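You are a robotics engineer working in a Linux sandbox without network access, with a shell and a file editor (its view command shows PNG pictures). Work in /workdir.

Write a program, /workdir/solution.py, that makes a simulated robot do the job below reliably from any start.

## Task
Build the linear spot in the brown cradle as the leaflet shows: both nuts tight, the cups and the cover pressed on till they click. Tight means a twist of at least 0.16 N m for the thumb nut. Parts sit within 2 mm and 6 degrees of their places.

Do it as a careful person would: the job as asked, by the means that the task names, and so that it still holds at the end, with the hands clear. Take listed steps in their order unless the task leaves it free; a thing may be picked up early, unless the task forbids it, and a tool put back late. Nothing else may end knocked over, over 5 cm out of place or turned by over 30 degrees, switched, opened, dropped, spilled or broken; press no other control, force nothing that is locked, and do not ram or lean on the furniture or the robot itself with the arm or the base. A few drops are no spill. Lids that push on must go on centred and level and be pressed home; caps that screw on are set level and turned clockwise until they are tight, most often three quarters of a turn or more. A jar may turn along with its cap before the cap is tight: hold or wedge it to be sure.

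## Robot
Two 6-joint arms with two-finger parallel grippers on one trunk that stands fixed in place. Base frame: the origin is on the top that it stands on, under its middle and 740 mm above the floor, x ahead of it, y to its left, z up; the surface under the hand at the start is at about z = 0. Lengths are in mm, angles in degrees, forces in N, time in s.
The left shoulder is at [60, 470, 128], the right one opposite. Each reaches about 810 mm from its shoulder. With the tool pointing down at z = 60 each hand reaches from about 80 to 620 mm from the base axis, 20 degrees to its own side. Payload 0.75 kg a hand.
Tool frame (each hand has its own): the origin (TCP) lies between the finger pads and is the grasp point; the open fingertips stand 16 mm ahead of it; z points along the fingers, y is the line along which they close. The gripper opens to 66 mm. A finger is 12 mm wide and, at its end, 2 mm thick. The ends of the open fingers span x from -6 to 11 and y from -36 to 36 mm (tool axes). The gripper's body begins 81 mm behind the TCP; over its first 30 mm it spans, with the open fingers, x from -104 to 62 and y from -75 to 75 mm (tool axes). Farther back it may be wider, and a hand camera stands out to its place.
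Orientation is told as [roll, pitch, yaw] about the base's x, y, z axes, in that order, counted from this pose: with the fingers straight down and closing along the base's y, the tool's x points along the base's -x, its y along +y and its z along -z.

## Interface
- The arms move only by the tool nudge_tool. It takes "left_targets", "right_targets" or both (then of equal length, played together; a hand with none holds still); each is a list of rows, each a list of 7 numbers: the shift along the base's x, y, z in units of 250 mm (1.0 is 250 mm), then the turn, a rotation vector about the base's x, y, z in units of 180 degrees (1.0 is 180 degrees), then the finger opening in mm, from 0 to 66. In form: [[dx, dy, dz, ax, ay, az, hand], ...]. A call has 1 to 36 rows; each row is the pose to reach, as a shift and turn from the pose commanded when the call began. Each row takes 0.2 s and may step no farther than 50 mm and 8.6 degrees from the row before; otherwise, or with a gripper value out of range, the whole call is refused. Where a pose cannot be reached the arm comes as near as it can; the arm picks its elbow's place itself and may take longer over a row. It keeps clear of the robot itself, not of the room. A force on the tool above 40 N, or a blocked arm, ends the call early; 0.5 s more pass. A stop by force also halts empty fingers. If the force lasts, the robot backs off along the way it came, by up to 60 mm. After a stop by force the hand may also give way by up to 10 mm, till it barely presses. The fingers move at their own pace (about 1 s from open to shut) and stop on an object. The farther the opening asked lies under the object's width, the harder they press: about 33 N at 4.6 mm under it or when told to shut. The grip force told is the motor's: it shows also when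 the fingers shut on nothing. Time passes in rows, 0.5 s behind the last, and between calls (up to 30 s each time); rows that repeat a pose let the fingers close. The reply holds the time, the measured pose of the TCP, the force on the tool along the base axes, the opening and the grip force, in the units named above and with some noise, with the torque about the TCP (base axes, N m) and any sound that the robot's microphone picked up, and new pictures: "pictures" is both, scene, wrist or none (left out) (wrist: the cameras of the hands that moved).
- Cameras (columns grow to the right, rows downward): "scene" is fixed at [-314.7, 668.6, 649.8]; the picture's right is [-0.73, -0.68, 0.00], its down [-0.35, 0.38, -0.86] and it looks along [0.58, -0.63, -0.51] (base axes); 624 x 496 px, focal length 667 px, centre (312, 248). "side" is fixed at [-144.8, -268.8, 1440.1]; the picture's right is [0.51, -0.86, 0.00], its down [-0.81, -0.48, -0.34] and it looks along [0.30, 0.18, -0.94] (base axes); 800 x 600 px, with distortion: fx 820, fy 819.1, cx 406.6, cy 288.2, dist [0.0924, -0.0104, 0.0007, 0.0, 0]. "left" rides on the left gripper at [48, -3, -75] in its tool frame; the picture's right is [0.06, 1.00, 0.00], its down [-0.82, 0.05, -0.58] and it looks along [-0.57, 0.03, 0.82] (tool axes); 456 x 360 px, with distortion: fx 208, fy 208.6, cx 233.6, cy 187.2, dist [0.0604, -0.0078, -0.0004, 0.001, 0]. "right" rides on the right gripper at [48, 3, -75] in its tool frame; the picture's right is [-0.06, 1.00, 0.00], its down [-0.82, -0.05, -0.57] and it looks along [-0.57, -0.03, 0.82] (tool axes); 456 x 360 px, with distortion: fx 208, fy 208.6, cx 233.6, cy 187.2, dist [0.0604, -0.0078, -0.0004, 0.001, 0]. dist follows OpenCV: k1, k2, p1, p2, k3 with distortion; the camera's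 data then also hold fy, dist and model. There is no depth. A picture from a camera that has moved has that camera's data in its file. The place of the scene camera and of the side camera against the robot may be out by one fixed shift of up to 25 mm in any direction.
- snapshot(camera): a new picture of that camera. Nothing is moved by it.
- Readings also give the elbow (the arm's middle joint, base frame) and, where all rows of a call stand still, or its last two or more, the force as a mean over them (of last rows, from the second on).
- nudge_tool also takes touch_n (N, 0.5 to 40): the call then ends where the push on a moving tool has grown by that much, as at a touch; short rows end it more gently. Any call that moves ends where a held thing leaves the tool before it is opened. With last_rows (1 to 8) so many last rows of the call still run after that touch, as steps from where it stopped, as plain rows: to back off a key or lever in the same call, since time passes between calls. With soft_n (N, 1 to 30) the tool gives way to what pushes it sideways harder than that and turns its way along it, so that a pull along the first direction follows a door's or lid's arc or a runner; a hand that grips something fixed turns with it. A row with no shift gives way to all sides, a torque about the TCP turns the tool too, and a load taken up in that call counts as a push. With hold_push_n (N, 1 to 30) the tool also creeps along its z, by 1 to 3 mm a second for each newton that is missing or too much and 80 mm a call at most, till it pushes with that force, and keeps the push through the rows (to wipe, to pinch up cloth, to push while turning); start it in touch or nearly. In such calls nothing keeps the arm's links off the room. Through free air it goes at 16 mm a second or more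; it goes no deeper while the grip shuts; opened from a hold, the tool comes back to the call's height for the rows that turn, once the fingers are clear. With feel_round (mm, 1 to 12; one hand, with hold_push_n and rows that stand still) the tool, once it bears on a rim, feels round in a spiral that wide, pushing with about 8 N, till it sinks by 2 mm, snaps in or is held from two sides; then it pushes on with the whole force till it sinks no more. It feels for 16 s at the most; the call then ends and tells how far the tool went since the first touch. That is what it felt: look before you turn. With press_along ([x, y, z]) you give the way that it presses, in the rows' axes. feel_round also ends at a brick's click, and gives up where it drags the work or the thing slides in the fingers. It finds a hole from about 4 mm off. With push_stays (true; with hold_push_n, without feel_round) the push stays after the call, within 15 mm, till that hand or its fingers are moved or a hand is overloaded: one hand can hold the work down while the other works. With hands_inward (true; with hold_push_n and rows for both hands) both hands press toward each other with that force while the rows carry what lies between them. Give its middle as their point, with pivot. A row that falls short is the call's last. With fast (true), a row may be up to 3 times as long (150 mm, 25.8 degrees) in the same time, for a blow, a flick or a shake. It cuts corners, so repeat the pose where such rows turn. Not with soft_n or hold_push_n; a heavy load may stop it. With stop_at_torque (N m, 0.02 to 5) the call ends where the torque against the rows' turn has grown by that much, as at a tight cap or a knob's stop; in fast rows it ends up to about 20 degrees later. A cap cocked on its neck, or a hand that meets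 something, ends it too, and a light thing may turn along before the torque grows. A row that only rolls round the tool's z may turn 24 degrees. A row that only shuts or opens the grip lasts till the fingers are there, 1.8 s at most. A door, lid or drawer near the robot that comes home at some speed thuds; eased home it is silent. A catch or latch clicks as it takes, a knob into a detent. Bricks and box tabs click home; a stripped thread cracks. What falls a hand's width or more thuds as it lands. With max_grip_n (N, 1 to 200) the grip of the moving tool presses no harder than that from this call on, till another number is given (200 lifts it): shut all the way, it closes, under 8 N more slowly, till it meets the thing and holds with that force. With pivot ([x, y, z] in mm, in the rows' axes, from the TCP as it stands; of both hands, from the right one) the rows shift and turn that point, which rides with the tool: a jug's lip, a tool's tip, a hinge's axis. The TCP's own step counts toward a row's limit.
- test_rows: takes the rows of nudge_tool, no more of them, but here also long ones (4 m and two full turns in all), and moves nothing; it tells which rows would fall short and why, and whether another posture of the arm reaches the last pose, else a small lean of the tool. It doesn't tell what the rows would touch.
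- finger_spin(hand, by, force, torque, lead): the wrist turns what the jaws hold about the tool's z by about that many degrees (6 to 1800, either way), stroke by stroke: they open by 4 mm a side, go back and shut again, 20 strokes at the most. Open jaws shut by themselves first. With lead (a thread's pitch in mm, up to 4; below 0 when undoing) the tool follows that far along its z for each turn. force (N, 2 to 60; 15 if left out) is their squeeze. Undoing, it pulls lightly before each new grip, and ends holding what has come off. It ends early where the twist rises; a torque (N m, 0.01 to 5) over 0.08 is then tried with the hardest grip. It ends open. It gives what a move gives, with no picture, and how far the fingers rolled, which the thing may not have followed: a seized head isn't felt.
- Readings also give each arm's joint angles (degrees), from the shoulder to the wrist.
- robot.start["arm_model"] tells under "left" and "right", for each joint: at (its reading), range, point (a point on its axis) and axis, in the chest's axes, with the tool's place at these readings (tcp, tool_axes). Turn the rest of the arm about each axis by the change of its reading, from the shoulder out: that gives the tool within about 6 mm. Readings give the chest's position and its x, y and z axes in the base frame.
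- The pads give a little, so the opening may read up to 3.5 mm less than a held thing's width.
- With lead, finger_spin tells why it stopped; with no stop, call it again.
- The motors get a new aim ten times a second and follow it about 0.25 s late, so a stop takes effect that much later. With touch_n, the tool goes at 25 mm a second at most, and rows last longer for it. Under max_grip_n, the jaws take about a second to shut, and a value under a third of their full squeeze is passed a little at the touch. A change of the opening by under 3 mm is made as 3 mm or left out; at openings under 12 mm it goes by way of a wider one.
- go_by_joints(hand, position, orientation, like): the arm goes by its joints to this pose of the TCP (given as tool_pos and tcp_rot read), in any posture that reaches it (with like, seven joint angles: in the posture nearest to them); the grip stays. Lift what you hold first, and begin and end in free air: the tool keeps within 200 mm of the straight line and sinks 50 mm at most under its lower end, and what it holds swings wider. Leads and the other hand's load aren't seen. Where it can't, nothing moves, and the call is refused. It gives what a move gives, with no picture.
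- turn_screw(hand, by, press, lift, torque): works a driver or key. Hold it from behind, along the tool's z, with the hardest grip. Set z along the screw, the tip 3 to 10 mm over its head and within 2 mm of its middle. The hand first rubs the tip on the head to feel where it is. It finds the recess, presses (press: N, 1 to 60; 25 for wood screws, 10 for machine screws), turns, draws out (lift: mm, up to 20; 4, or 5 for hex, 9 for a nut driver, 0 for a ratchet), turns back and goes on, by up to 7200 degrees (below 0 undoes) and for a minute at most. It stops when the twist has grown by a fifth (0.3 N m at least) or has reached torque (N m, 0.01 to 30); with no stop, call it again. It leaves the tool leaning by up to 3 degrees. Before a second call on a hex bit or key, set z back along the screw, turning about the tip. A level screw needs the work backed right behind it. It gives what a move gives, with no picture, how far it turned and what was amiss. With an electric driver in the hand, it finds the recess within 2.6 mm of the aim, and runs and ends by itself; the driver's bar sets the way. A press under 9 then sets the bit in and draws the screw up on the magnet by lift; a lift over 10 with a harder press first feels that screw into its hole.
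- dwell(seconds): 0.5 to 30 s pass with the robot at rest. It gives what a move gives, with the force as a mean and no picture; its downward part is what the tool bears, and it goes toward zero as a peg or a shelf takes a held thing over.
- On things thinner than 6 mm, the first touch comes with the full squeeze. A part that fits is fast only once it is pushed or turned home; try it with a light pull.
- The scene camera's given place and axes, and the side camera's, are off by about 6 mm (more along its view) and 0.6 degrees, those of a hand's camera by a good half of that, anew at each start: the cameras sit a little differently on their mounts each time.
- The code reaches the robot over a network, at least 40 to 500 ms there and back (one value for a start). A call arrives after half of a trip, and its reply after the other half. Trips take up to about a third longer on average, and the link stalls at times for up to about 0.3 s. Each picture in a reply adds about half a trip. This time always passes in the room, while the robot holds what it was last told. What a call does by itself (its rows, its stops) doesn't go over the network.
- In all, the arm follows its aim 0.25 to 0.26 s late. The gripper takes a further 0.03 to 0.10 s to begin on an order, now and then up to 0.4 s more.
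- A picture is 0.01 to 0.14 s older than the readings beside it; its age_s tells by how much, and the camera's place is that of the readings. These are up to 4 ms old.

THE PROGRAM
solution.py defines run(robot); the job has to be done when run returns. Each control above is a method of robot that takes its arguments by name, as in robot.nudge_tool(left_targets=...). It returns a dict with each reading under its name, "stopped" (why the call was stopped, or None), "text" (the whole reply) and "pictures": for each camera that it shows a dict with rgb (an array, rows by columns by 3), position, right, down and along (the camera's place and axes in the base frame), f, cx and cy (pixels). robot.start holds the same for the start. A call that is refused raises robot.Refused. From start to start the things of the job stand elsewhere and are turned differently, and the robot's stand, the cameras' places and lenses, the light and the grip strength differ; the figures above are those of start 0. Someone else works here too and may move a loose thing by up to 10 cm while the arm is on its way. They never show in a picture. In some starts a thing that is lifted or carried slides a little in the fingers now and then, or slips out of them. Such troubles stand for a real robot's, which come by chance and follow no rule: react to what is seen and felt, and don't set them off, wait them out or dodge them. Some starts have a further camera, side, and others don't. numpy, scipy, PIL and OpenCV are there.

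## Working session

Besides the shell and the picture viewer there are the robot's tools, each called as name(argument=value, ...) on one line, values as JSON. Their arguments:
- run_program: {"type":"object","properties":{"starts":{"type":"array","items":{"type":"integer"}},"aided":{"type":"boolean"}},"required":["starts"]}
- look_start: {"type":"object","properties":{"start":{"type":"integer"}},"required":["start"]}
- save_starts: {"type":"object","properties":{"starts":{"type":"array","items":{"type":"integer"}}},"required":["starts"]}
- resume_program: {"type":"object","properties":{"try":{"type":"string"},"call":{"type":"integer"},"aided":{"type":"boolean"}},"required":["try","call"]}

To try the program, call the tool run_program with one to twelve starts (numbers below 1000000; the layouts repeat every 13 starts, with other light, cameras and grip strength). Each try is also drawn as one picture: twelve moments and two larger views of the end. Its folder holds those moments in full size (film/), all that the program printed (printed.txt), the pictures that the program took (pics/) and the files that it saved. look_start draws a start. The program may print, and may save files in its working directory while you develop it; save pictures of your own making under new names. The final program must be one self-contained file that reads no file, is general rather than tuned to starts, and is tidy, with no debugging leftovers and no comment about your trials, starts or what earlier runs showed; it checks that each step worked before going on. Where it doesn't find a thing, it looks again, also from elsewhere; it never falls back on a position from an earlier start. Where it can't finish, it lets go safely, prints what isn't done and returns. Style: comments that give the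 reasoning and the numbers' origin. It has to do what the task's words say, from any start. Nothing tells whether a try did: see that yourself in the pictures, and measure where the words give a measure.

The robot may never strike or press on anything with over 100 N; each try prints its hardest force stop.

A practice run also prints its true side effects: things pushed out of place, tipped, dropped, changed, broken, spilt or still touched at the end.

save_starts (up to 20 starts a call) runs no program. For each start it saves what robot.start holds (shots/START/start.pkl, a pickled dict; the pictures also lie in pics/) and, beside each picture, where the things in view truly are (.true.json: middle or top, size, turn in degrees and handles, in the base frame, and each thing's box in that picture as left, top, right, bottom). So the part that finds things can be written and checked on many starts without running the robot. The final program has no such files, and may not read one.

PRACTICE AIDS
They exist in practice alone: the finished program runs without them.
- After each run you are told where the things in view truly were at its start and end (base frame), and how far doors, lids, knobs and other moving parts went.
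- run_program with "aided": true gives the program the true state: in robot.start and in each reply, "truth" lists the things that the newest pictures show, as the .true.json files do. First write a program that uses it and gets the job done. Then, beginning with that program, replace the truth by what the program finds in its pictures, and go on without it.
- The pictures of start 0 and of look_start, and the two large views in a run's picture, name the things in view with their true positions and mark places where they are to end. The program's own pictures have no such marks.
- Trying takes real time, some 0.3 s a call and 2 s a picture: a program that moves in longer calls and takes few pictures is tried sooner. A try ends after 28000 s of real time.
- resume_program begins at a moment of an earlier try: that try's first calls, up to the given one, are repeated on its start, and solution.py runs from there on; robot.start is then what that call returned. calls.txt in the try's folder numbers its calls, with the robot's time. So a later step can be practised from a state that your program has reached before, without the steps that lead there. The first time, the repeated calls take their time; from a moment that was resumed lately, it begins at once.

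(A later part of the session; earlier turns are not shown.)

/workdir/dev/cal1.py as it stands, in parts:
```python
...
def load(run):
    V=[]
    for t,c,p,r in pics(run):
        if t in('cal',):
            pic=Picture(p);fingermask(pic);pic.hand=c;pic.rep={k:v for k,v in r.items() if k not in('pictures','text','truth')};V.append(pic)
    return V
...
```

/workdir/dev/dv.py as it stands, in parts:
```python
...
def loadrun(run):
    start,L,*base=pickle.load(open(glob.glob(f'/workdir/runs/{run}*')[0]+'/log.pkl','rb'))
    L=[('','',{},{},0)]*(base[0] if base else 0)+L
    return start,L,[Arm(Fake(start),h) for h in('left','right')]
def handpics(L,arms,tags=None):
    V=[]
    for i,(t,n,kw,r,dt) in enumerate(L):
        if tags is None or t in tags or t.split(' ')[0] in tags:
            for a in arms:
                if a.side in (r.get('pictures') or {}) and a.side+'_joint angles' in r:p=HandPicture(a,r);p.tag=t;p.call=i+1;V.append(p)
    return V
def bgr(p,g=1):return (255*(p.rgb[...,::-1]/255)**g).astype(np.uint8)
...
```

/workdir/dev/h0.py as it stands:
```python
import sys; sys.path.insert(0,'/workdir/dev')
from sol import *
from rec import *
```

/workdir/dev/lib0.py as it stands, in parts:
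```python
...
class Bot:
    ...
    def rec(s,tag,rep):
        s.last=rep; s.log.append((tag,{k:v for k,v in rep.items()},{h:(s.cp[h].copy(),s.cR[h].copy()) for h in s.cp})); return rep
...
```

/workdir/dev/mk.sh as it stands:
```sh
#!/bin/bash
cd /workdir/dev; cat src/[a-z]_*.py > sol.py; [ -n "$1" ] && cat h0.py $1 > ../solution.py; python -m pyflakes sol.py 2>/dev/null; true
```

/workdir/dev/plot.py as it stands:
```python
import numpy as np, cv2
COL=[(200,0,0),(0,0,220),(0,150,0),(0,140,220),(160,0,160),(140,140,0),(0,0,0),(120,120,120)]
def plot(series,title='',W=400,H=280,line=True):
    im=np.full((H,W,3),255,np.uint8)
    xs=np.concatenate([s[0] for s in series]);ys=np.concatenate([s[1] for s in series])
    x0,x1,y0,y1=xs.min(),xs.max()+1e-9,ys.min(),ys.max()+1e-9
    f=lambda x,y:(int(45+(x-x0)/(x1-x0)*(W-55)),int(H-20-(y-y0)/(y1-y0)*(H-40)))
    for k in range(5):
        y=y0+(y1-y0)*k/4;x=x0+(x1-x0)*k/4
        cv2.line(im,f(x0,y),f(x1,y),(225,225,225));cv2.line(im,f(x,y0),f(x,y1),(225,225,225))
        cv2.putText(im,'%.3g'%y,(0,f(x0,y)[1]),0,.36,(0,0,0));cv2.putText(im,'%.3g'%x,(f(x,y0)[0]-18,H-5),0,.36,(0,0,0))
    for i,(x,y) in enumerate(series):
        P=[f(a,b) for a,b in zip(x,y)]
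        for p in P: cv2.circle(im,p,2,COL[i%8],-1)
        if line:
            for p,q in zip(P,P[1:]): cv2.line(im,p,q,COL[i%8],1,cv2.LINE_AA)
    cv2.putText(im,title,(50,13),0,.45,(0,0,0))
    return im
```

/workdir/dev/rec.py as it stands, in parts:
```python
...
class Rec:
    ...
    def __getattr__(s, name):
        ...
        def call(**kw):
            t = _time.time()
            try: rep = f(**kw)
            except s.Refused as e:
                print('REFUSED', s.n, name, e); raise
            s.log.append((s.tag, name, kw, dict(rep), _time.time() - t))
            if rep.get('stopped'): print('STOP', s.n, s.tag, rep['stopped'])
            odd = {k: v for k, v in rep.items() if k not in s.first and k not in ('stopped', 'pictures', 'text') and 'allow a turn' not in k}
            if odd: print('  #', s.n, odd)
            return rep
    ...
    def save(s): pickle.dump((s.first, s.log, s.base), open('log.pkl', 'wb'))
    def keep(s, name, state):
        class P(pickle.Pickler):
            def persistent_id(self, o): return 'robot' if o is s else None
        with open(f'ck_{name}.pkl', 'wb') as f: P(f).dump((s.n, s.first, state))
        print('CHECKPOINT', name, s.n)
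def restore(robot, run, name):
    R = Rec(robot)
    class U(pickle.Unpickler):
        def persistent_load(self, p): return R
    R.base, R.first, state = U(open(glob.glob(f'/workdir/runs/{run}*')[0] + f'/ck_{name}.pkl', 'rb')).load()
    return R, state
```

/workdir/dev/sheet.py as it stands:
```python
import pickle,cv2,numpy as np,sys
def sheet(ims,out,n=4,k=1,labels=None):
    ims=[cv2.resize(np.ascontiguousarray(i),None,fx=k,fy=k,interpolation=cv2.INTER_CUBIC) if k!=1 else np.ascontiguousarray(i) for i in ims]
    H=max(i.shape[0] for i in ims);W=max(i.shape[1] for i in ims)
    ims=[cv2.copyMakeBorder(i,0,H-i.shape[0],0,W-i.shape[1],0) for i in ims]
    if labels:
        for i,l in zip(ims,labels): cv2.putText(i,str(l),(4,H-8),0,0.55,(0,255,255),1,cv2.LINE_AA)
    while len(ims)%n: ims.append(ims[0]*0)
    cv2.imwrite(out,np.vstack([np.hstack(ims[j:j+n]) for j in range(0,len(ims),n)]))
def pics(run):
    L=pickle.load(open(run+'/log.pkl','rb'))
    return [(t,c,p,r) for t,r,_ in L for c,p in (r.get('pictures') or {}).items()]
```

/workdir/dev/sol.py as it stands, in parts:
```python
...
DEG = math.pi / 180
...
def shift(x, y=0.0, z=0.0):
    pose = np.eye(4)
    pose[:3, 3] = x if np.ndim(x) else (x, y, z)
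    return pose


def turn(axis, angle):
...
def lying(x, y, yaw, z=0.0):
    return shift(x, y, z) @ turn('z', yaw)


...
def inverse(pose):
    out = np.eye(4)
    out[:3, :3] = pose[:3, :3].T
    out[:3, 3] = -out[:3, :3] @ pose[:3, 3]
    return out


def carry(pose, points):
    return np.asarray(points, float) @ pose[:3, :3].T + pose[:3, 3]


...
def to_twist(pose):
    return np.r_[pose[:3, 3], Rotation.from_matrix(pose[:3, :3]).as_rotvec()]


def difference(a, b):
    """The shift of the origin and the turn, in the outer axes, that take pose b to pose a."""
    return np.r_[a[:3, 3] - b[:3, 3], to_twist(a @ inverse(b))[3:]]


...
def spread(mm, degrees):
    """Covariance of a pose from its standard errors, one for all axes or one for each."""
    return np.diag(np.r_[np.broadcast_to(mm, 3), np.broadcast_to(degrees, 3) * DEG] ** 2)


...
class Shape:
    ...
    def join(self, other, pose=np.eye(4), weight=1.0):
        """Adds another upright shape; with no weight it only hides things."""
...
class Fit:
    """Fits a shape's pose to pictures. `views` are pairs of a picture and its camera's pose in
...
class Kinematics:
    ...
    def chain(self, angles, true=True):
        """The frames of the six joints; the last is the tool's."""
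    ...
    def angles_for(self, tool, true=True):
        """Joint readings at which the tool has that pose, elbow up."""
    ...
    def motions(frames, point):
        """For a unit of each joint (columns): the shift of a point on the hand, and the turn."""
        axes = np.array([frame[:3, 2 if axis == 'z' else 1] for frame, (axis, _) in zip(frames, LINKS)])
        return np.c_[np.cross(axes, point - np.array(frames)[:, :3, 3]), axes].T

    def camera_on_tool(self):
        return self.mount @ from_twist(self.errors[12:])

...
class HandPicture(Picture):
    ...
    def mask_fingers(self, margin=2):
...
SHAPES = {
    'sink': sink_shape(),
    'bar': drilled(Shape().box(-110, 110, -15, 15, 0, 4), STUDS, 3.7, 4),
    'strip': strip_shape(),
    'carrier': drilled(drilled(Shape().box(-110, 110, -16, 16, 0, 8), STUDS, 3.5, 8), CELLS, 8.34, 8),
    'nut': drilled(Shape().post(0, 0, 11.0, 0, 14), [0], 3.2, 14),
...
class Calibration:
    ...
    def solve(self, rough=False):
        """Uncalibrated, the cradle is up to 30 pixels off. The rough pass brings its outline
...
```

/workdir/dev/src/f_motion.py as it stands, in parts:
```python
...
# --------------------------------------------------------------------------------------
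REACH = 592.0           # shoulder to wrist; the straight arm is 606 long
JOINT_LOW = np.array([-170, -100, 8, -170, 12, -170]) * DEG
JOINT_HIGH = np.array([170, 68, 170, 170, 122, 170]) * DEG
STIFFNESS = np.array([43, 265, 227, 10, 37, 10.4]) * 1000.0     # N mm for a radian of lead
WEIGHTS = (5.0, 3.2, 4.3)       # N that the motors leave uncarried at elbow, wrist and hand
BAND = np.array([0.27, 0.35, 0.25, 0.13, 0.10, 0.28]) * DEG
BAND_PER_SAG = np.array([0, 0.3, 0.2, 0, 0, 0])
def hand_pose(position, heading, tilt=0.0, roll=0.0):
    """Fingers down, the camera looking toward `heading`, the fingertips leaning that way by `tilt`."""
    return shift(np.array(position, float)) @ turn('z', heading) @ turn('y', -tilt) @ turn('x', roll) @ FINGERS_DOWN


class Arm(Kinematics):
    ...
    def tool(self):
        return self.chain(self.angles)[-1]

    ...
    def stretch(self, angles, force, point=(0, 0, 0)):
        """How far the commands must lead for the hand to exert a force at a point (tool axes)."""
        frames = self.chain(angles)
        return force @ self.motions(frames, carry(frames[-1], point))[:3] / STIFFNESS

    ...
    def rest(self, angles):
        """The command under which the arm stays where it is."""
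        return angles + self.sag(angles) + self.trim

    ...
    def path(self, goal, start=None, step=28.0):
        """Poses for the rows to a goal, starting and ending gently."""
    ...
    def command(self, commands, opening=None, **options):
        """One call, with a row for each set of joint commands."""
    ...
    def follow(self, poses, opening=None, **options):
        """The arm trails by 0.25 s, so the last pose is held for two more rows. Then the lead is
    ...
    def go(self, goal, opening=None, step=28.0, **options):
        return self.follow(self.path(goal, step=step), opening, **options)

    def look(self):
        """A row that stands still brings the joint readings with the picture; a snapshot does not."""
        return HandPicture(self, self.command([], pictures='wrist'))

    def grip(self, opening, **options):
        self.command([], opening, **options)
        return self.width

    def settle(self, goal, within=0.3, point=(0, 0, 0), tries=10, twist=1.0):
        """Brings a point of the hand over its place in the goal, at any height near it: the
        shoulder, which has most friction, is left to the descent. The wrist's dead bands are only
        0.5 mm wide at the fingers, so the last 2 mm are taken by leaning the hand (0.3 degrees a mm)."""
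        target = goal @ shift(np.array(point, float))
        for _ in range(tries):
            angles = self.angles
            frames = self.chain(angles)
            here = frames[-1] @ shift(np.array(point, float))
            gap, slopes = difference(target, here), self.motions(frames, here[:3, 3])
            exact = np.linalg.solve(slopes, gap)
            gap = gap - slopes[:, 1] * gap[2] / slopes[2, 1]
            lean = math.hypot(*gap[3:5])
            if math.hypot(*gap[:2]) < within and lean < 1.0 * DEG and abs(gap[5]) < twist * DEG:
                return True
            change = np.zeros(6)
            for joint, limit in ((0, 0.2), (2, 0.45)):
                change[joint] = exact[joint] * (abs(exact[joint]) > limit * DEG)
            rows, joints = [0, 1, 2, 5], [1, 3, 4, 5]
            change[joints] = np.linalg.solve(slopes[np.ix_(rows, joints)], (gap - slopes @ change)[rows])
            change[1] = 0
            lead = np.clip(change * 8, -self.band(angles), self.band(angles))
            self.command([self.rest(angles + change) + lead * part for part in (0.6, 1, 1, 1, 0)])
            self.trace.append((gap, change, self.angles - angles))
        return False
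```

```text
truly, at the start (base frame, mm): heat sink middle [208.0, 177.0, 27.0], turned -78.0 degrees; copper bar middle [331.0, 357.0, 16.0], turned -80.0 degrees; led strip middle [451.0, 322.0, 11.0], turned -100.0 degrees; lens carrier middle [615.0, 313.0, 4.0], turned -16.0 degrees; spring clip middle [252.0, -395.0, 8.0], turned -10.0 degrees; spring clip middle [249.0, -29.0, 8.0], turned 105.0 degrees; cell lens middle [461.0, -20.0, 8.0], turned 61.0 degrees; cell lens middle [469.0, -181.0, 8.0], turned 35.0 degrees; cell lens middle [273.0, -143.0, 8.0], turned 5.0 degrees; cell lens middle [480.0, 68.0, 8.0], turned 62.0 degrees; thumb nut middle [296.0, -68.0, 7.0], turned -9.0 degrees; thumb nut middle [137.0, 10.0, 7.0], turned -54.0 degrees; glare cup middle [302.0, 52.0, 10.0], turned -47.0 degrees; glare cup middle [410.0, -205.0, 10.0], turned -37.0 degrees; glare cup middle [357.0, -404.0, 10.0], turned 98.0 degrees; glare cup middle [219.0, -119.0, 10.0], turned -9.0 degrees
truly, at the end (base frame, mm): heat sink middle [208.0, 177.0, 27.0], turned -78.0 degrees; copper bar middle [331.0, 357.0, 16.0], turned -80.0 degrees; led strip middle [451.0, 322.0, 11.0], turned -100.0 degrees; lens carrier middle [615.0, 313.0, 4.0], turned -16.0 degrees; spring clip middle [252.0, -395.0, 8.0], turned -10.0 degrees; spring clip middle [249.0, -29.0, 8.0], turned 105.0 degrees; cell lens middle [469.0, -181.0, 8.0], turned 35.0 degrees; cell lens middle [273.0, -143.0, 8.0], turned 5.0 degrees; thumb nut middle [296.0, -68.0, 7.0], turned -9.0 degrees; thumb nut middle [137.0, 10.0, 7.0], turned -54.0 degrees; glare cup middle [287.0, 0.0, 10.0], turned -46.0 degrees; glare cup middle [410.0, -205.0, 10.0], turned -37.0 degrees; glare cup middle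 [357.0, -404.0, 10.0], turned 98.0 degrees; glare cup middle [219.0, -119.0, 10.0], turned -9.0 degrees; glare cup middle [191.0, -481.0, 10.0], turned 170.0 degrees; spot cover middle [498.0, -391.0, 19.0], turned 57.0 degrees
# 27 {'left_mean force': [0.14, -0.26, -0.11], 'right_mean force': [-1.27, -0.92, -1.08]}
  # 29 {'left_mean force': [0.04, -0.4, -0.08], 'right_mean force': [0.69, 0.79, 0.3]}
  # 31 {'left_mean force': [0.06, -0.02, -0.08], 'right_mean force': [-0.51, 0.49, 0.32]}
  # 33 {'left_mean force': [0.25, -0.41, -0.1], 'right_mean force': [-0.35, -1.93, -1.0]}
  # 35 {'left_mean force': [-0.2, 0.02, -0.09], 'right_mean force': [4.0, 4.55, 1.72]}
  # 37 {'left_mean force': [0.25, -0.49, -0.24], 'right_mean force': [-5.82, -3.35, -2.23]}
  # 39 {'left_mean force': [0.08, -0.31, 0.19], 'right_mean force': [-6.16, -0.8, -2.13]}
  # 42 {'left_mean force': [-1.32, 1.49, -0.89], 'right_mean force': [0.3, -0.28, -0.24]}
  # 44 {'left_mean force': [-1.08, 3.25, -1.55], 'right_mean force': [0.58, 0.05, -0.03]}
  # 46 {'left_mean force': [-2.97, 4.77, -1.52], 'right_mean force': [0.49, 0.09, 0.08]}
  # 48 {'left_mean force': [1.44, -1.16, 0.26], 'right_mean force': [0.45, -0.15, -0.05]}
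  # 50 {'left_mean force': [1.09, -0.48, -0.03], 'right_mean force': [-0.12, 0.34, 0.02]}
  # 52 {'left_mean force': [0.63, -1.1, 0.12], 'right_mean force': [0.11, -0.14, -0.05]}
  # 54 {'left_mean force': [0.14, -0.19, 0.21], 'right_mean force': [0.39, -0.01, -0.16]}
  # 56 {'left_mean force': [0.03, 0.14, -0.23], 'right_mean force': [-0.01, 0.1, 0.0]}
  # 58 {'left_mean force': [2.19, -2.42, 0.36], 'right_mean force': [0.51, 0.26, 0.09]}
  # 60 {'left_mean force': [0.25, -0.8, -0.31], 'right_mean force': [-0.07, 0.19, 0.02]}
  # 123 {'left_mean force': [-0.39, 0.18, -0.06], 'right_mean force': [-0.27, -0.29, -0.37]}
  # 125 {'left_mean force': [-0.27, -0.35, -0.03], 'right_mean force': [-2.24, -3.83, -1.0]}
  # 127 {'left_mean force': [-0.02, 0.2, 0.04], 'right_mean force': [-0.44, 0.0, -0.9]}
  # 129 {'left_mean force': [-0.41, -0.02, -0.25], 'right_mean force': [3.15, 4.37, 1.36]}
  # 131 {'left_mean force': [-0.5, -0.19, -0.24], 'right_mean force': [0.29, 0.82, -0.66]}
  # 133 {'left_mean force': [-0.35, 0.51, 0.06], 'right_mean force': [-0.66, -0.82, -0.49]}
  # 135 {'left_mean force': [-0.31, 0.06, -0.9], 'right_mean force': [2.2, 2.36, 0.89]}
  # 137 {'left_mean force': [-0.04, 0.1, -0.36], 'right_mean force': [0.06, 0.56, 0.0]}
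  # 139 {'left_mean force': [-0.22, -0.02, -0.07], 'right_mean force': [-1.02, -2.12, -0.9]}
  # 141 {'left_mean force': [0.11, -0.02, -0.36], 'right_mean force': [-0.02, -0.37, -0.22]}
0.9884589483787569 [378.25  38.43] 89.92594893238675
CHECKPOINT cal 191

start 11: the program ran to its end; ended at 375 s after 194 calls; force stops 0; side effects: none; picture: runs/010_start11/film.png
truly, at the start (base frame, mm): heat sink middle [248.0, 353.0, 27.0], turned -89.0 degrees; copper bar middle [306.0, 279.0, 16.0], turned -87.0 degrees; led strip middle [363.0, 306.0, 15.0], turned -89.0 degrees; lens carrier middle [469.0, 347.0, 4.0], turned -70.0 degrees; spring clip middle [229.0, -171.0, 8.0], turned 73.0 degrees; spring clip middle [202.0, -378.0, 8.0], turned 130.0 degrees; cell lens middle [309.0, -306.0, 8.0], turned 13.0 degrees; cell lens middle [429.0, -41.0, 8.0], turned 122.0 degrees; cell lens middle [248.0, -42.0, 8.0], turned 64.0 degrees; thumb nut middle [152.0, 334.0, 7.0], turned 154.0 degrees; thumb nut middle [428.0, 144.0, 7.0], turned 61.0 degrees; glare cup middle [401.0, 61.0, 10.0], turned 179.0 degrees; glare cup middle [161.0, -102.0, 10.0], turned 178.0 degrees; glare cup middle [273.0, -251.0, 10.0], turned -12.0 degrees; glare cup middle [401.0, -313.0, 10.0], turned -97.0 degrees; glare cup middle [358.0, -461.0, 10.0], turned 176.0 degrees
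truly, at the end (base frame, mm): heat sink middle [248.0, 353.0, 27.0], turned -89.0 degrees; copper bar middle [306.0, 279.0, 16.0], turned -87.0 degrees; led strip middle [363.0, 306.0, 15.0], turned -89.0 degrees; lens carrier middle [469.0, 347.0, 4.0], turned -70.0 degrees; spring clip middle [229.0, -171.0, 8.0], turned 73.0 degrees; spring clip middle [202.0, -378.0, 8.0], turned 130.0 degrees; cell lens middle [309.0, -306.0, 8.0], turned 13.0 degrees; cell lens middle [155.0, -25.0, 8.0], turned -129.0 degrees; cell lens middle [429.0, -41.0, 8.0], turned 122.0 degrees; cell lens middle [248.0, -42.0, 8.0], turned 64.0 degrees; thumb nut middle [152.0, 334.0, 7.0], turned 154.0 degrees; thumb nut middle [428.0, 144.0, 7.0], turned 61.0 degrees; glare cup middle [401.0, 61.0, 10.0], turned 179.0 degrees; glare cup middle [161.0, -102.0, 10.0], turned 178.0 degrees; glare cup middle [273.0, -251.0, 10.0], turned -12.0 degrees; glare cup middle [401.0, -313.0, 10.0], turned -97.0 degrees
ce': [0.36, 0.07, -0.02]}
  # 27 {'left_mean force': [0.82, -0.22, -0.06], 'right_mean force': [0.46, 0.04, -0.31]}
  # 29 {'left_mean force': [1.25, 0.02, 0.34], 'right_mean force': [0.46, 0.59, 0.02]}
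  # 31 {'left_mean force': [0.63, -0.3, 0.1], 'right_mean force': [0.24, -1.31, -0.35]}
  # 33 {'left_mean force': [0.53, -0.34, 0.22], 'right_mean force': [-2.1, -6.75, -2.29]}
  # 35 {'left_mean force': [0.36, 0.1, 0.25], 'right_mean force': [-3.25, -3.95, -2.22]}
  # 37 {'left_mean force': [0.44, 0.12, -0.05], 'right_mean force': [7.14, 3.81, 2.1]}
  # 39 {'left_mean force': [0.49, 0.02, -0.21], 'right_mean force': [8.18, 0.34, 1.92]}
  # 42 {'left_mean force': [-1.1, 1.56, -0.91], 'right_mean force': [0.68, -0.04, 0.63]}
  # 44 {'left_mean force': [-0.39, 0.5, 0.02], 'right_mean force': [0.49, -0.02, 0.07]}
  # 46 {'left_mean force': [-3.87, 5.8, -2.01], 'right_mean force': [0.83, -0.14, 0.16]}
  # 48 {'left_mean force': [0.31, -0.4, -0.58], 'right_mean force': [0.61, -0.1, 0.36]}
  # 50 {'left_mean force': [0.07, 0.32, -0.04], 'right_mean force': [0.78, 0.25, 0.33]}
  # 52 {'left_mean force': [0.1, 0.78, -0.28], 'right_mean force': [0.26, 0.11, 0.37]}
  # 54 {'left_mean force': [-4.44, 4.1, -2.23], 'right_mean force': [-0.14, -0.04, -0.17]}
  # 56 {'left_mean force': [1.22, -0.89, -0.18], 'right_mean force': [0.16, 0.18, 0.2]}
  # 58 {'left_mean force': [-1.27, 1.17, -0.83], 'right_mean force': [0.21, 0.01, 0.18]}
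  # 60 {'left_mean force': [1.03, -2.82, 0.48], 'right_mean force': [0.56, -0.1, -0.07]}
  # 115 {'left_mean force': [0.67, 0.45, 0.2], 'right_mean force': [-0.02, 0.12, -0.59]}
  # 117 {'left_mean force': [0.47, 0.54, 0.08], 'right_mean force': [-1.88, -3.68, -1.11]}
  # 119 {'left_mean force': [0.35, 0.21, 0.44], 'right_mean force': [-0.43, 0.4, -0.53]}
  # 121 {'left_mean force': [0.15, 0.5, 0.2], 'right_mean force': [-1.96, -2.49, -0.71]}
  # 123 {'left_mean force': [0.21, 0.38, -0.03], 'right_mean force': [0.04, -0.76, -0.53]}
  # 125 {'left_mean force': [0.07, 0.11, 0.23], 'right_mean force': [0.49, 1.43, 0.28]}
  # 127 {'left_mean force': [0.21, 0.27, -0.34], 'right_mean force': [-3.46, -3.37, -1.6]}
  # 129 {'left_mean force': [0.54, 0.33, -0.24], 'right_mean force': [0.74, 0.21, -0.51]}
  # 131 {'left_mean force': [0.07, 0.12, -0.21], 'right_mean force': [0.3, 0.49, -0.24]}
  # 133 {'left_mean force': [0.04, 0.31, -0.14], 'right_mean force': [0.44, 2.19, -0.06]}
0.9752734700459594 [327.51  -8.34] 90.36737856643241
CHECKPOINT cal 194
```

```bash
cd /workdir/dev && cat > t.py <<'E'
from dv import *
from scipy.optimize import least_squares
for s in range(12):
    M=pickle.load(open(f'../runs/010_start{s}/moves.pkl','rb'))
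    o=[]
    for j in range(6):
        X=np.array([(np.sign(m[2][j]-m[1][j]),m[4][j]/DEG,(m[3][j]-m[2][j])/DEG) for m in M if m[0]!='s' and abs(m[2][j]-m[1][j])>1.5*DEG])
        c=np.linalg.lstsq(X[:,:2],X[:,2],rcond=None)[0];o.append('%5.2f %5.2f (%.2f)'%(*c,np.std(X[:,2]-X[:,:2]@c)))
    S=[m for m in M if m[0]=='s']
    print(s,' |'.join(o),[len(m[2]) for m in S])
for m in S[:4]:
    print(m[1])
    for g,c,d in m[2]:print(g[:2],g[3:]/DEG,c/DEG,d/DEG)
E
OMP_NUM_THREADS=1 python t.py
```

```text
0  0.07  0.00 (0.14) |-0.06 -0.12 (0.17) |-0.18 -0.16 (0.45) |-0.03  0.73 (0.11) | 0.05  0.43 (0.28) |-0.04  1.16 (0.18) [2, 10, 0, 10, 10, 10, 10, 10, 10, 10]
1  0.05  0.00 (0.13) |-0.05 -0.07 (0.17) |-0.04 -0.04 (0.30) | 0.01  0.73 (0.10) |-0.27  0.02 (0.84) | 0.00 -0.16 (0.15) [10, 10, 10, 10, 10, 10, 2, 10, 10, 10]
2 -0.01  0.00 (0.13) |-0.09 -0.10 (0.17) |-0.02 -0.08 (0.24) | 0.01  0.77 (0.08) | 0.02  0.28 (0.21) | 0.00  1.74 (0.15) [9, 10, 5, 10, 10, 10, 10, 10, 10, 10]
3 -0.02  0.00 (0.12) |-0.11 -0.11 (0.17) |-0.08 -0.06 (0.20) |-0.03  0.81 (0.13) | 0.01  0.30 (0.15) |-0.03  0.96 (0.19) [10, 10, 10, 10, 10, 10, 10, 10, 10, 10]
4  0.01  0.00 (0.10) |-0.09 -0.16 (0.13) |-0.01  0.04 (0.20) |-0.02  0.74 (0.09) | 0.04  0.56 (0.18) |-0.04  2.90 (0.17) [1, 10, 10, 10, 10, 10, 10, 0, 10, 10]
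5  0.01  0.00 (0.12) |-0.10 -0.24 (0.20) |-0.02  0.10 (0.31) |-0.02  0.70 (0.08) | 0.04  0.71 (0.24) |-0.01 -0.08 (0.17) [10, 10, 10, 10, 10, 10, 10, 10, 10, 10]
6  0.00  0.00 (0.12) |-0.09 -0.17 (0.23) |-0.00 -0.01 (0.25) | 0.01  0.67 (0.11) |-0.00 -0.02 (0.17) |-0.05  0.42 (0.14) [10, 10, 4, 10, 10, 10, 10, 10, 10, 10]
7  0.03  0.00 (0.15) |-0.06 -0.12 (0.21) |-0.04 -0.06 (0.37) | 0.01  0.72 (0.14) | 0.01  0.18 (0.23) | 0.03 -1.10 (0.20) [10, 0, 10, 10, 10, 10, 10, 10, 10, 10]
8  0.06  0.00 (0.12) |-0.09 -0.14 (0.26) |-0.06 -0.10 (0.34) |-0.02  0.75 (0.13) |-0.05 -0.05 (0.35) |-0.03  2.09 (0.15) [10, 1, 10, 10, 10, 10, 10, 10, 10, 10]
9  0.06  0.00 (0.13) |-0.05 -0.15 (0.20) |-0.11  0.11 (0.26) |-0.01  0.72 (0.14) | 0.07  0.24 (0.21) |-0.04  1.94 (0.14) [10, 10, 10, 10, 10, 10, 10, 10, 2, 7]
10  0.05  0.00 (0.14) |-0.00 -0.09 (0.24) | 0.01  0.03 (0.37) |-0.01  0.71 (0.10) | 0.04  0.49 (0.29) |-0.00 -0.25 (0.17) [10, 10, 10, 10, 10, 6, 10, 3, 10, 10]
11  0.06  0.00 (0.12) |-0.08 -0.11 (0.13) |-0.04 -0.05 (0.32) |-0.01  0.78 (0.12) |-0.13  0.10 (0.79) |-0.03  1.27 (0.16) [10, 10, 10, 2, 10, 10, 10, 10, 10, 10]
False
[-0.17 -0.01] [ 0.07 -0.01 -0.21] [-0.    0.   -0.   -0.04  0.03  0.23] [-0.01 -0.02  0.   -0.22  0.28  0.29]
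[ 1.05 -0.27] [-0.01 -0.3   0.05] [-0.    0.   -0.    0.21 -0.25 -0.08] [ 0.    0.   -0.02  0.01 -0.01 -0.1 ]
[ 0.97 -0.2 ] [-0.01 -0.3  -0.05] [-0.    0.   -0.    0.2  -0.22  0.02] [-0.01  0.01 -0.06  0.03  0.01 -0.02]
[0.85 0.  ] [-0.01 -0.27 -0.04] [-0.    0.    0.    0.21 -0.15 -0.  ] [ 0.   -0.01 -0.02 -0.    0.   -0.  ]
[0.78 0.07] [-0.   -0.26 -0.05] [-0.    0.    0.    0.21 -0.12  0.  ] [-0.01  0.02 -0.06 -0.    0.09 -0.01]
[0.86 0.08] [-0.05 -0.3  -0.04] [ 0.    0.    0.    0.23 -0.13 -0.02] [-0.    0.01 -0.03 -0.   -0.01 -0.  ]
[0.79 0.24] [-0.03 -0.29 -0.04] [ 0.    0.    0.    0.24 -0.08 -0.03] [ 0.   -0.01 -0.   -0.    0.01 -0.  ]
[0.79 0.23] [-0.04 -0.3  -0.04] [ 0.    0.    0.    0.24 -0.09 -0.02] [ 0.01 -0.   -0.01  0.    0.    0.  ]
[0.71 0.22] [-0.04 -0.29 -0.04] [-0.    0.    0.    0.22 -0.08 -0.01] [ 0.   -0.01 -0.   -0.03 -0.02  0.01]
[0.71 0.33] [-0.   -0.3  -0.05] [-0.    0.    0.    0.24 -0.05 -0.02] [ 0.    0.02 -0.06  0.    0.03 -0.  ]
False
[0.99 0.73] [-0.02 -0.22  0.06] [ 0.    0.    0.    0.41 -0.05 -0.22] [ 0.01  0.02 -0.03  0.39  0.09 -0.49]
[ 0.21 -0.28] [-0.3  -0.08 -0.27] [ 0.    0.    0.   -0.02 -0.1   0.3 ] [-0.01  0.02 -0.06 -0.    0.08 -0.01]
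[ 0.29 -0.17] [-0.34 -0.13 -0.26] [ 0.    0.    0.    0.03 -0.1   0.26] [ 0.01  0.01  0.02 -0.32 -0.35  0.29]
[0.11 1.22] [ 0.07 -0.08 -0.16] [ 0.    0.    0.    0.32  0.23 -0.  ] [ 0.   0.  -0.  -0.   0.   0.1]
[0.11 1.21] [ 0.08 -0.06 -0.06] [ 0.    0.    0.    0.32  0.23 -0.1 ] [ 0.02 -0.04  0.01  0.01  0.38  0.01]
[0.9  0.15] [-0.18 -0.31 -0.03] [ 0.    0.    0.    0.25 -0.15 -0.05] [ 0.01  0.01 -0.02  0.01 -0.07 -0.2 ]
[0.54 0.32] [-0.14 -0.28 -0.24] [ 0.    0.    0.    0.2  -0.04  0.16] [-0.01 -0.02  0.    0.02 -0.01  0.19]
[0.53 0.31] [-0.14 -0.23 -0.04] [ 0.    0.    0.    0.2  -0.04 -0.04] [0. 0. 0. 0. 0. 0.]
[0.53 0.31] [-0.14 -0.23 -0.04] [ 0.    0.    0.    0.2  -0.04 -0.04] [ 0.02  0.01 -0.03 -0.02  0.09  0.01]
[0.57 0.19] [-0.17 -0.29 -0.04] [ 0.    0.    0.    0.18 -0.08 -0.02] [-0.01  0.01 -0.05  0.03  0.01 -0.02]
False
[0.62 0.16] [ 0.1  -0.21 -0.02] [-0.    0.   -0.    0.18 -0.09 -0.04] [ 0.    0.01 -0.07  0.09 -0.27 -0.27]
[-0.45  0.85] [ 0.25 -0.01 -0.29] [-0.    0.    0.    0.11  0.27  0.21] [ 0.01  0.    0.02 -0.01  0.37  0.31]
[ 0.51 -0.09] [ 0.01 -0.21  0.05] [-0.    0.    0.    0.1  -0.12 -0.07] [-0.    0.01 -0.01  0.05 -0.11 -0.41]
[0.1 0.1] [ 0.05 -0.17 -0.35] [-0.    0.    0.    0.05 -0.    0.34] [-0.   -0.02  0.01 -0.02 -0.09  0.4 ]
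[-0.   0.3] [ 0.12 -0.06  0.03] [-0.    0.    0.    0.08  0.06 -0.07] [-0.    0.04 -0.04  0.01 -0.1  -0.3 ]
[-0.37  0.66] [ 0.19 -0.03 -0.27] [-0.    0.    0.    0.08  0.21  0.22] [-0.01 -0.01  0.    0.01  0.07  0.14]
[-0.17  0.49] [ 0.13 -0.05 -0.12] [-0.    0.    0.    0.08  0.14  0.07] [-0.01 -0.05  0.01 -0.17  0.22  0.23]
[0.81 0.35] [ 0.08 -0.27  0.09] [-0.    0.    0.    0.28 -0.09 -0.19] [ 0.   -0.    0.    0.01 -0.18 -0.2 ]
[0.32 0.75] [ 0.2  -0.18 -0.13] [-0.    0.    0.    0.26  0.09  0.01] [ 0.    0.01 -0.03  0.    0.05 -0.  ]
[0.34 0.73] [ 0.17 -0.2  -0.13] [-0.    0.    0.    0.26  0.08  0.01] [-0.   -0.01  0.02  0.    0.01 -0.  ]
True
[ 0.88 -0.14] [ 0.04 -0.23  0.06] [-0.    0.   -0.    0.17 -0.21 -0.11] [ 0.01 -0.03 -0.    0.1  -0.38 -0.32]
[-0.3   0.53] [ 0.23  0.03 -0.27] [-0.    0.   -0.    0.06  0.17  0.22] [-0.    0.01 -0.03  0.01  0.18  0.14]
```

```bash
cd /workdir/dev
grep -h '#' ../runs/010_start*/printed.txt | sed "s/'[a-z]*_mean force': \[[^]]*\],\? \?//g" | grep -v '{}' | cut -c1-200 | head -8; grep -h STOP ../runs/010_start*/printed.txt | head -3
python - <<'E'
s=open('/workdir/dev/rec.py').read()
s=s.replace("and 'allow a turn' not in k}","and 'allow a turn' not in k and 'mean force' not in k}")
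open('/workdir/dev/rec.py','w').write(s)
E
cat >> h0.py <<'E'
sys.stdout = open('out.txt', 'w', buffering=1)
E
cat > t.py <<'E'
from dv import *
for s in (1,11,7):
    M=pickle.load(open(f'../runs/010_start{s}/moves.pkl','rb'))
    for i,m in enumerate(M):
        if m[0]!='s' and abs(m[3]-m[2]).max()>1.2*DEG:print(s,i,m[0],(m[2]/DEG).round(),(m[3]-m[2])/DEG)
from plot import plot
ims=[]
for s in(0,3,5):
    M=pickle.load(open(f'../runs/010_start{s}/moves.pkl','rb'));T=[t for m in M if m[0]=='s' for t in m[2]]
    for j in(3,4,5):ims.append(plot([(np.array([t[1][j] for t in T])/DEG,np.array([t[2][j] for t in T])/DEG)],f's{s} j{j}',W=200,H=180,line=False))
sheet(ims,'v/a.png',9)
E
OMP_NUM_THREADS=1 python t.py
```

```text
1 7 left [-28.  47.  22.   0. 125.   0.] [ 0.22 -1.33  1.69  0.09 -1.65 -0.11]
1 8 left [ -6.  47.  22.   0. 125.   0.] [ 0.12  0.81 -0.09  0.03 -2.57  0.27]
1 14 right [ 72.  47.  22.   0. 125.   0.] [-0.32  0.15 -1.11 -0.   -2.43 -0.46]
1 15 right [ 50.  47.  22.   0. 125.   0.] [-0.3  -0.05 -0.56  0.1  -3.21 -0.07]
1 16 right [ 28.  47.  22.   0. 125.   0.] [-0.25 -0.13 -0.01 -0.17 -3.06 -0.07]
1 17 right [  6.  47.  22.   0. 125.   0.] [-0.11  0.81  0.12  0.11 -2.66  0.08]
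11 5 left [-72.  47.  22.   0. 125.   0.] [ 0.23  0.15 -1.   -0.11 -1.23  0.28]
11 6 left [-50.  47.  22.   0. 125.   0.] [ 0.22 -0.36  0.08 -0.16 -2.46 -0.03]
11 7 left [-28.  47.  22.   0. 125.   0.] [ 0.22 -0.21  0.38 -0.02 -3.48  0.2 ]
11 8 left [ -6.  47.  22.   0. 125.   0.] [ 0.25  0.73  0.01  0.01 -3.88 -0.03]
7 6 left [-50.  47.  22.   0. 125.   0.] [ 0.44  0.53 -1.52  0.11  0.79  0.  ]
7 14 right [ 72.  47.  22.   0. 125.   0.] [-0.01 -0.75  1.57 -0.22 -0.68 -0.12]
7 17 right [  6.  47.  22.   0. 125.   0.] [-0.29  0.01  1.79 -0.03 -1.3  -0.2 ]
```

View /workdir/dev/v/a.png

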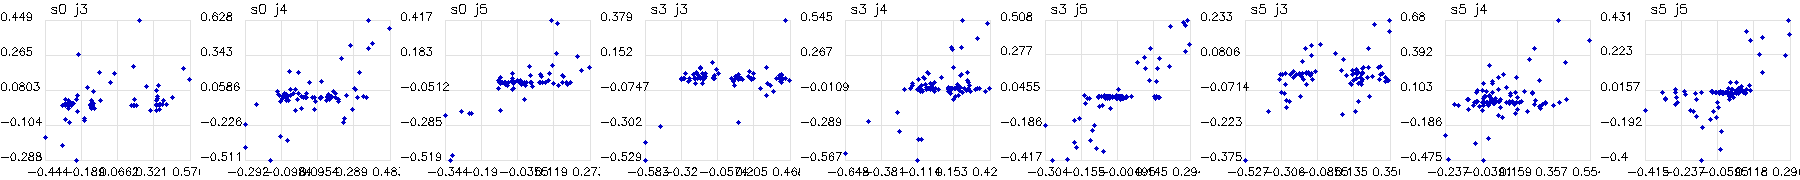

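```bash
cd /workdir/dev && python - <<'E'
s=open('src/f_motion.py').read()
s=s.replace("[43, 265, 227, 10, 37, 10.4]","[43, 250, 227, 37, 45, 20]").replace("WEIGHTS = (5.0, 3.2, 4.3)","WEIGHTS = (5.8, 3.3, 4.4)").replace("REACH = 592.0","REACH = 588.0")
s=s.replace("BAND = np.array([0.27, 0.35, 0.25, 0.13, 0.10, 0.28]) * DEG","BAND = np.array([0.25, 0.40, 0.28, 0.14, 0.11, 0.29]) * DEG\nCREEP_TIME = 14.0       # s; a stuck joint still creeps toward its command with this time constant")
a=s.index("    def settle(")
s=s[:a]+'''    def offset(self, goal, point):
        """What a point of the hand (tool axes) lacks to its goal once the shoulder has taken it to
        the goal's height: x, y and turn about z; their slopes to the joints; the joints' own errors."""
        frames = self.chain(self.angles)
        here = frames[-1] @ shift(np.array(point, float))
        gap = difference(goal @ shift(np.array(point, float)), here)
        slopes = self.motions(frames, here[:3, 3])
        level = (np.eye(6) - np.outer(slopes[:, 1], np.eye(6)[2]) / slopes[2, 1])[[0, 1, 5]]
        return level @ gap, level @ slopes, np.linalg.solve(slopes, gap)

    def settle(self, goal, within=0.3, point=(0, 0, 0), twist=1.0 * DEG, tries=10):
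        """Lines a point of the hand up with its goal, so that the shoulder alone can lower it
        there. A joint that breaks loose jumps by 1 to 2 mm at the hand, so small errors are worked
        off by creep, with all joints leaning on their dead bands in the helpful direction."""
        for _ in range(tries):
            angles, (gap, slopes, errors) = self.angles, self.offset(goal, point)
            band = self.band(angles)
            loose = np.abs(errors) > np.array([0.2, np.inf, 0.8, 0.6, 0.9, np.inf]) * DEG
            loose[5] = abs(gap[2]) > twist + 0.15 * DEG
            if math.hypot(*gap[:2]) < within and abs(gap[2]) < twist and not loose.any():
                return True
            if math.hypot(*gap[:2]) > 2.0:
                loose |= np.abs(errors) > np.array([0.15, np.inf, 0.25, 0.2, 0.2, np.inf]) * DEG
            if loose.any():
                change = errors * loose
                change[1] = errors[1] - self.angles_for(goal)[1] + angles[1]
                lead = np.sign(change) * band * loose
                self.command([self.rest(angles + change) + lead * part for part in (0.7, 1, 1, 1, 0)])
                self.trim += 0.3 * np.clip(angles + change - self.angles, -band, band) * loose
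                self.trace.append(('slip', gap, change, self.angles - angles))
                continue
            gap[2] *= abs(gap[2]) > twist / 2
            change = band ** 2 * (slopes.T @ np.linalg.solve((slopes * band ** 2) @ slopes.T, gap))
            seconds = np.clip(CREEP_TIME * np.abs(change / band)[[0, 2, 3, 4]].max(), 1.5, 6.0)
            lead = np.clip(change * CREEP_TIME / seconds, -0.9 * band, 0.9 * band)
            self.command([self.rest(angles) + lead] * int(seconds / 0.2) + [self.rest(angles)])
            missed = lead - (self.angles - angles) * CREEP_TIME / seconds
            self.trim += np.clip(missed, -band, band) * seconds / (seconds + 10)
            self.trace.append(('creep', gap, lead, self.angles - angles, seconds))
        return False

    def lower(self, height, point=(0, 0, 0), speed=10.0, **options):
        """Takes a point of the hand to a height by the shoulder alone. The other joints stay stuck,
        which keeps the line that `settle` found. Gives the height reached."""
        angles = self.angles
        frames = self.chain(angles)
        here = carry(frames[-1], point)
        change = np.eye(6)[1] * (height - here[2]) / self.motions(frames, here)[2, 1]
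        lead = np.sign(change) * self.band(angles)
        count = int(np.clip(abs(height - here[2]) / speed / 0.2, 2, 30))
        rows = [self.rest(angles + change * k / count) + lead * min(1, k / 2) for k in range(1, count + 1)]
        self.command(rows + rows[-1:] * 2, **options)
        return carry(self.tool, point)[2]

    def relax(self):
        self.command([self.rest(self.angles)] * 2)

    def push(self, force, point=(0, 0, 0), seconds=2.0, **options):
        """Loads the joints' springs just as a force at the point needs, so the hand does not lean
        sideways on the work. The force is eased off again in the same call."""
        angles = self.angles
        lead = self.stretch(angles, np.array(force, float), point)
        ramp = np.r_[np.linspace(0, 1, int(seconds / 0.2) + 1)[1:], 1, 1, 1]
        return self.command([self.rest(angles) + lead * part for part in ramp], **options)
'''
open('src/f_motion.py','w').write(s)
E
cat > xl.py <<'E'
# experiment helpers
from sol import *
from rec import *
TIP=np.array([2.5,0,17.])
def gripof(z,heading,tilt,x=0,tip=TIP): return shift(x,0,z)@hand_pose((0,0,0),heading*DEG,tilt*DEG)@shift(-np.array(tip,float))
def snap(a,name=''):
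    p=a.look();p.mask_fingers();return p
def rel(a,b):
    d=to_twist(inverse(b)@a);return np.r_[d[:3],d[3:]/DEG]
def travel(a,T,z=130,opening=None):
    t=a.tool;up=shift(0,0,max(0,z-t[2,3]))@t;over=shift(0,0,max(0,z-T[2,3]))@T
    a.follow(a.path(up)+a.path(over,up)+a.path(T,over,14),opening)
def pick(cal,a,kind,P,G,width,within=.8,lift=30,force=None):
    sh=SHAPES[kind];f=Fit([(p,p.pose) for p in cal.pictures],sh,P,spread(3,(.5,.5,2)));P=f.pose
    travel(a,shift(0,0,38)@P@G,opening=min(66,width+22));p=snap(a)
    f=Fit([(p,p.pose)],sh,P,spread((1,1,.4),(.3,.3,.5)),(3,1.5,1.5));print(kind,'close',rel(f.pose,P),round(f.score,2),round(f.count));P=f.pose
    T=P@G;a.go(shift(0,0,4)@T,step=12);a.trace=[];ok=a.settle(T,within,TIP);h=a.lower(carry(T,TIP)[2],TIP);a.relax()
    print(' at grasp',ok,len(a.trace),rel(a.tool,T))
    w=a.grip(0) if force is None else a.grip(0,max_grip_n=force)
    H=inverse(a.tool)@P;p=snap(a);print(' width',w,a.width,a.reply[a.side+'_gripper_force'],rel(a.tool,T))
    f=Fit([(p,a.camera_on_tool())],sh,H,spread((1,2,.4),(1,1,2)),(4,2,1.5));print(' gripped',rel(f.pose,inverse(G)),round(f.score,2));H=f.pose
    T=shift(0,0,lift)@a.tool;a.go(T,step=10);print(' lifted',(a.angles-a.angles_for(T))/DEG,a.reply[a.side+'_wrist_force'])
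    return inhand(a,kind,H)
def inhand(a,kind,H,d=spread(1,1.5)):
    p=snap(a);f=Fit([(p,a.camera_on_tool())],SHAPES[kind],H,d,(4,2,1.5));print(' in hand',rel(f.pose,H),round(f.score,2),round(f.count),np.sqrt(np.diag(f.doubt))*[1,1,1,57,57,57]);return f.pose
def align(a,H,goal,above,within=.3,twist=.15):
    T=goal@inverse(H);pt=H[:3,3];travel(a,shift(0,0,above)@T,z=a.tool[2,3]);a.trace=[];t=a.reply['t']
    ok=a.settle(T,within,pt,twist*DEG);print(' align',ok,[(x[0][0],round(math.hypot(*x[1][:2]),1),round(x[1][2]/DEG,1)) for x in a.trace],round(a.reply['t']-t),rel(a.tool@H,goal),a.trim/DEG)
def show(a,H,goal,txt):print(' ',txt,rel(a.tool@H,goal),a.reply[a.side+'_wrist_force'],a.width)
E
cat > x1.py <<'E'
from xl import *
def run(robot):
  R,cal=restore(robot,'010_start0','cal');L,Rt=cal.arms;C=cal.cradle
  try:
    a=L;a.trim[:]=0;R.tag='sink'
    H=pick(cal,a,'sink',lying(77,217,(77-180)*DEG),gripof(14,0,6),36)
    a.load=3
    goal=C@shift(0,0,10)@turn('z',math.pi)
    travel(a,shift(0,0,30)@goal@inverse(H));H=inhand(a,'sink',H)
    align(a,H,shift(0,0,7)@goal,4);snap(a)
    a.lower(14,H[:3,3]);show(a,H,goal,'low');a.lower(6,H[:3,3]);show(a,H,goal,'low');snap(a);a.load=0;a.relax();a.grip(56)
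    a.go(shift(0,0,50)@a.tool,step=12);p=snap(a)
    f=Fit([(p,p.pose)],SHAPES['sink'],goal,spread(1,1));print('placed',rel(f.pose,goal),f.score)
    R.keep('sink',cal)
    R.tag='bar'
    H=pick(cal,a,'bar',lying(220,325,-98*DEG),gripof(1.0,0,6),30)
    a.load=2
    goal=C@shift(0,0,40)@turn('z',math.pi)
    travel(a,shift(0,0,45)@goal@inverse(H));H=inhand(a,'bar',H)
    align(a,H,shift(0,0,24)@goal,4);snap(a)
    a.lower(59,H[:3,3]);show(a,H,goal,'low');snap(a)
    R.keep('bar',(cal,H))
  finally: R.save()
E
./mk.sh x1.py
```

```text
(no output)
```

resume_program(try="010_start0", call=184)

```text
start 0: the program ran to its end; ended at 455 s after 50 calls; force stops 0; side effects: none; picture: runs/011_start0/film.png
truly, at the start (base frame, mm): heat sink middle [77.0, 219.0, 27.0], turned 77.0 degrees; copper bar middle [220.0, 327.0, 2.0], turned -98.0 degrees; led strip middle [362.0, 295.0, 15.0], turned -90.0 degrees; lens carrier middle [450.0, 237.0, 4.0], turned 155.0 degrees; spring clip middle [563.0, -363.0, 8.0], turned 99.0 degrees; spring clip middle [292.0, -386.0, 8.0], turned -79.0 degrees; cell lens middle [113.0, -3.0, 8.0], turned -161.0 degrees; cell lens middle [256.0, -12.0, 8.0], turned -151.0 degrees; cell lens middle [467.0, -465.0, 8.0], turned 14.0 degrees; cell lens middle [462.0, 24.0, 8.0], turned -163.0 degrees; thumb nut middle [268.0, 160.0, 7.0], turned 98.0 degrees; thumb nut middle [434.0, 72.0, 7.0], turned 114.0 degrees; glare cup middle [491.0, -43.0, 10.0], turned -69.0 degrees; glare cup middle [385.0, -164.0, 10.0], turned -94.0 degrees; glare cup middle [219.0, -342.0, 10.0], turned 174.0 degrees; glare cup middle [325.0, -279.0, 10.0], turned 169.0 degrees
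truly, at the end (base frame, mm): heat sink middle [330.0, -4.0, 41.0], turned 90.0 degrees; copper bar middle [192.0, 250.0, 2.0], turned -99.0 degrees; led strip middle [362.0, 295.0, 15.0], turned -90.0 degrees; lens carrier middle [450.0, 237.0, 4.0], turned 155.0 degrees; spring clip middle [563.0, -363.0, 8.0], turned 99.0 degrees; spring clip middle [292.0, -386.0, 8.0], turned -79.0 degrees; cell lens middle [113.0, -3.0, 8.0], turned -161.0 degrees; cell lens middle [256.0, -12.0, 8.0], turned -151.0 degrees; cell lens middle [467.0, -465.0, 8.0], turned 14.0 degrees; cell lens middle [462.0, 24.0, 8.0], turned -163.0 degrees; thumb nut middle [268.0, 160.0, 7.0], turned 98.0 degrees; thumb nut middle [434.0, 72.0, 7.0], turned 114.0 degrees; glare cup middle [491.0, -43.0, 10.0], turned -69.0 degrees; glare cup middle [385.0, -164.0, 10.0], turned -94.0 degrees; glare cup middle [219.0, -342.0, 10.0], turned 174.0 degrees; glare cup middle [325.0, -279.0, 10.0], turned 169.0 degrees
```

```bash
cd /workdir/dev && cat > last.py <<'E'
from dv import *
run=sys.argv[1] if len(sys.argv)>1 and sys.argv[1]!='-' else os.path.basename(sorted(glob.glob('/workdir/runs/*'))[-1])
print(run);print(open(glob.glob(f'/workdir/runs/{run}*')[0]+'/out.txt').read()[-7000:])
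start,L,arms=loadrun(run);V=handpics(L,arms)
if len(sys.argv)>2:V=eval('V['+sys.argv[2]+']') if ':' in sys.argv[2] else [p for p in V if p.call in eval(sys.argv[2])]
if V:sheet([bgr(p,.75)[:300] for p in V[-20:]],'v/a.png',4 if len(V)>4 else 2,1 if len(V)>4 else 2,[f'{p.call} {p.tag}' for p in V[-20:]])
E
OMP_NUM_THREADS=1 python last.py
```

```text
011_start0
sink close [ 2.46  0.3  -1.26 -0.06 -0.1  -0.13] 0.97 132
 at grasp True 1 [ 0.27 -0.07  1.    0.12  0.43  0.16]
 width 35.6 35.6 33.3 [-0.66  0.14  0.93  0.1   0.13  0.02]
 gripped [1.64 0.26 1.03 0.13 0.29 0.16] 0.95
 lifted [0.06 0.03 0.54 0.   0.03 0.05] [0.4, 1.8, -4.7]
 in hand [ 1.27  0.19  0.74  0.08  0.23 -0.13] 0.92 118 [0.58 0.14 0.14 0.3  0.11 0.04]
 in hand [ 0.09  0.05  0.14  0.09  0.1  -0.  ] 0.85 118 [0.68 0.18 0.15 0.36 0.13 0.04]
 align True [('s', 2.3, np.float64(0.1)), ('s', 2.2, np.float64(-0.0)), ('c', 1.6, np.float64(0.0)), ('c', 1.1, np.float64(-0.0)), ('c', 0.7, np.float64(-0.0))] 20 [-0.2  -0.01 -0.81 -0.1   0.01  0.05] [ 0.07 -0.02  0.13  0.09 -0.01  0.15]
  low [ 0.26  0.47  5.39  0.06 -0.15  0.08] [0.4, -1.8, 0.2] 35.6
  low [ 0.03  0.16  2.61 -0.08 -0.05  0.1 ] [-3.2, 3.7, 5.8] 35.6
placed [-1.35 -0.03  1.18 -0.11  2.75  0.08] 0.8806941431670282
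CHECKPOINT sink 210
bar close [-0.01  0.5   0.   -0.   -0.01  0.2 ] 0.08 60
 at grasp True 3 [-1.39  1.85 -4.24 -0.27 -0.22  0.23]
 width 0.0 0.0 25.8 [-1.68  2.   -4.29 -0.34 -0.37  0.24]
 gripped [-1.51 -0.48 -4.47 -0.39  0.49 -0.43] 0.06
 lifted [-0.02 -0.11  0.23  0.02 -0.16  0.07] [-2.2, 1.4, -0.2]
 in hand [-0.08  0.22 -0.17 -0.04  0.61 -0.26] 0.1 29 [0.99 0.44 0.95 1.49 0.76 0.63]
 in hand [0.15 1.24 1.99 0.39 0.06 0.59] 0.59 34 [0.97 0.14 0.37 1.47 0.36 0.21]
 align True [('c', 1.6, np.float64(0.1)), ('s', 2.2, np.float64(0.1)), ('c', 0.6, np.float64(0.0)), ('c', 0.6, np.float64(0.1)), ('c', 1.0, np.float64(0.1)), ('c', 0.8, np.float64(0.1))] 28 [ 0.44 -0.03  4.22  0.29 -0.31 -0.01] [-0.06  0.23  0.17  0.06  0.01 -0.15]
  low [ 0.92  0.15 21.21  0.09  0.04 -0.  ] [0.3, 0.3, 2.2] 0.0
CHECKPOINT bar 234
```

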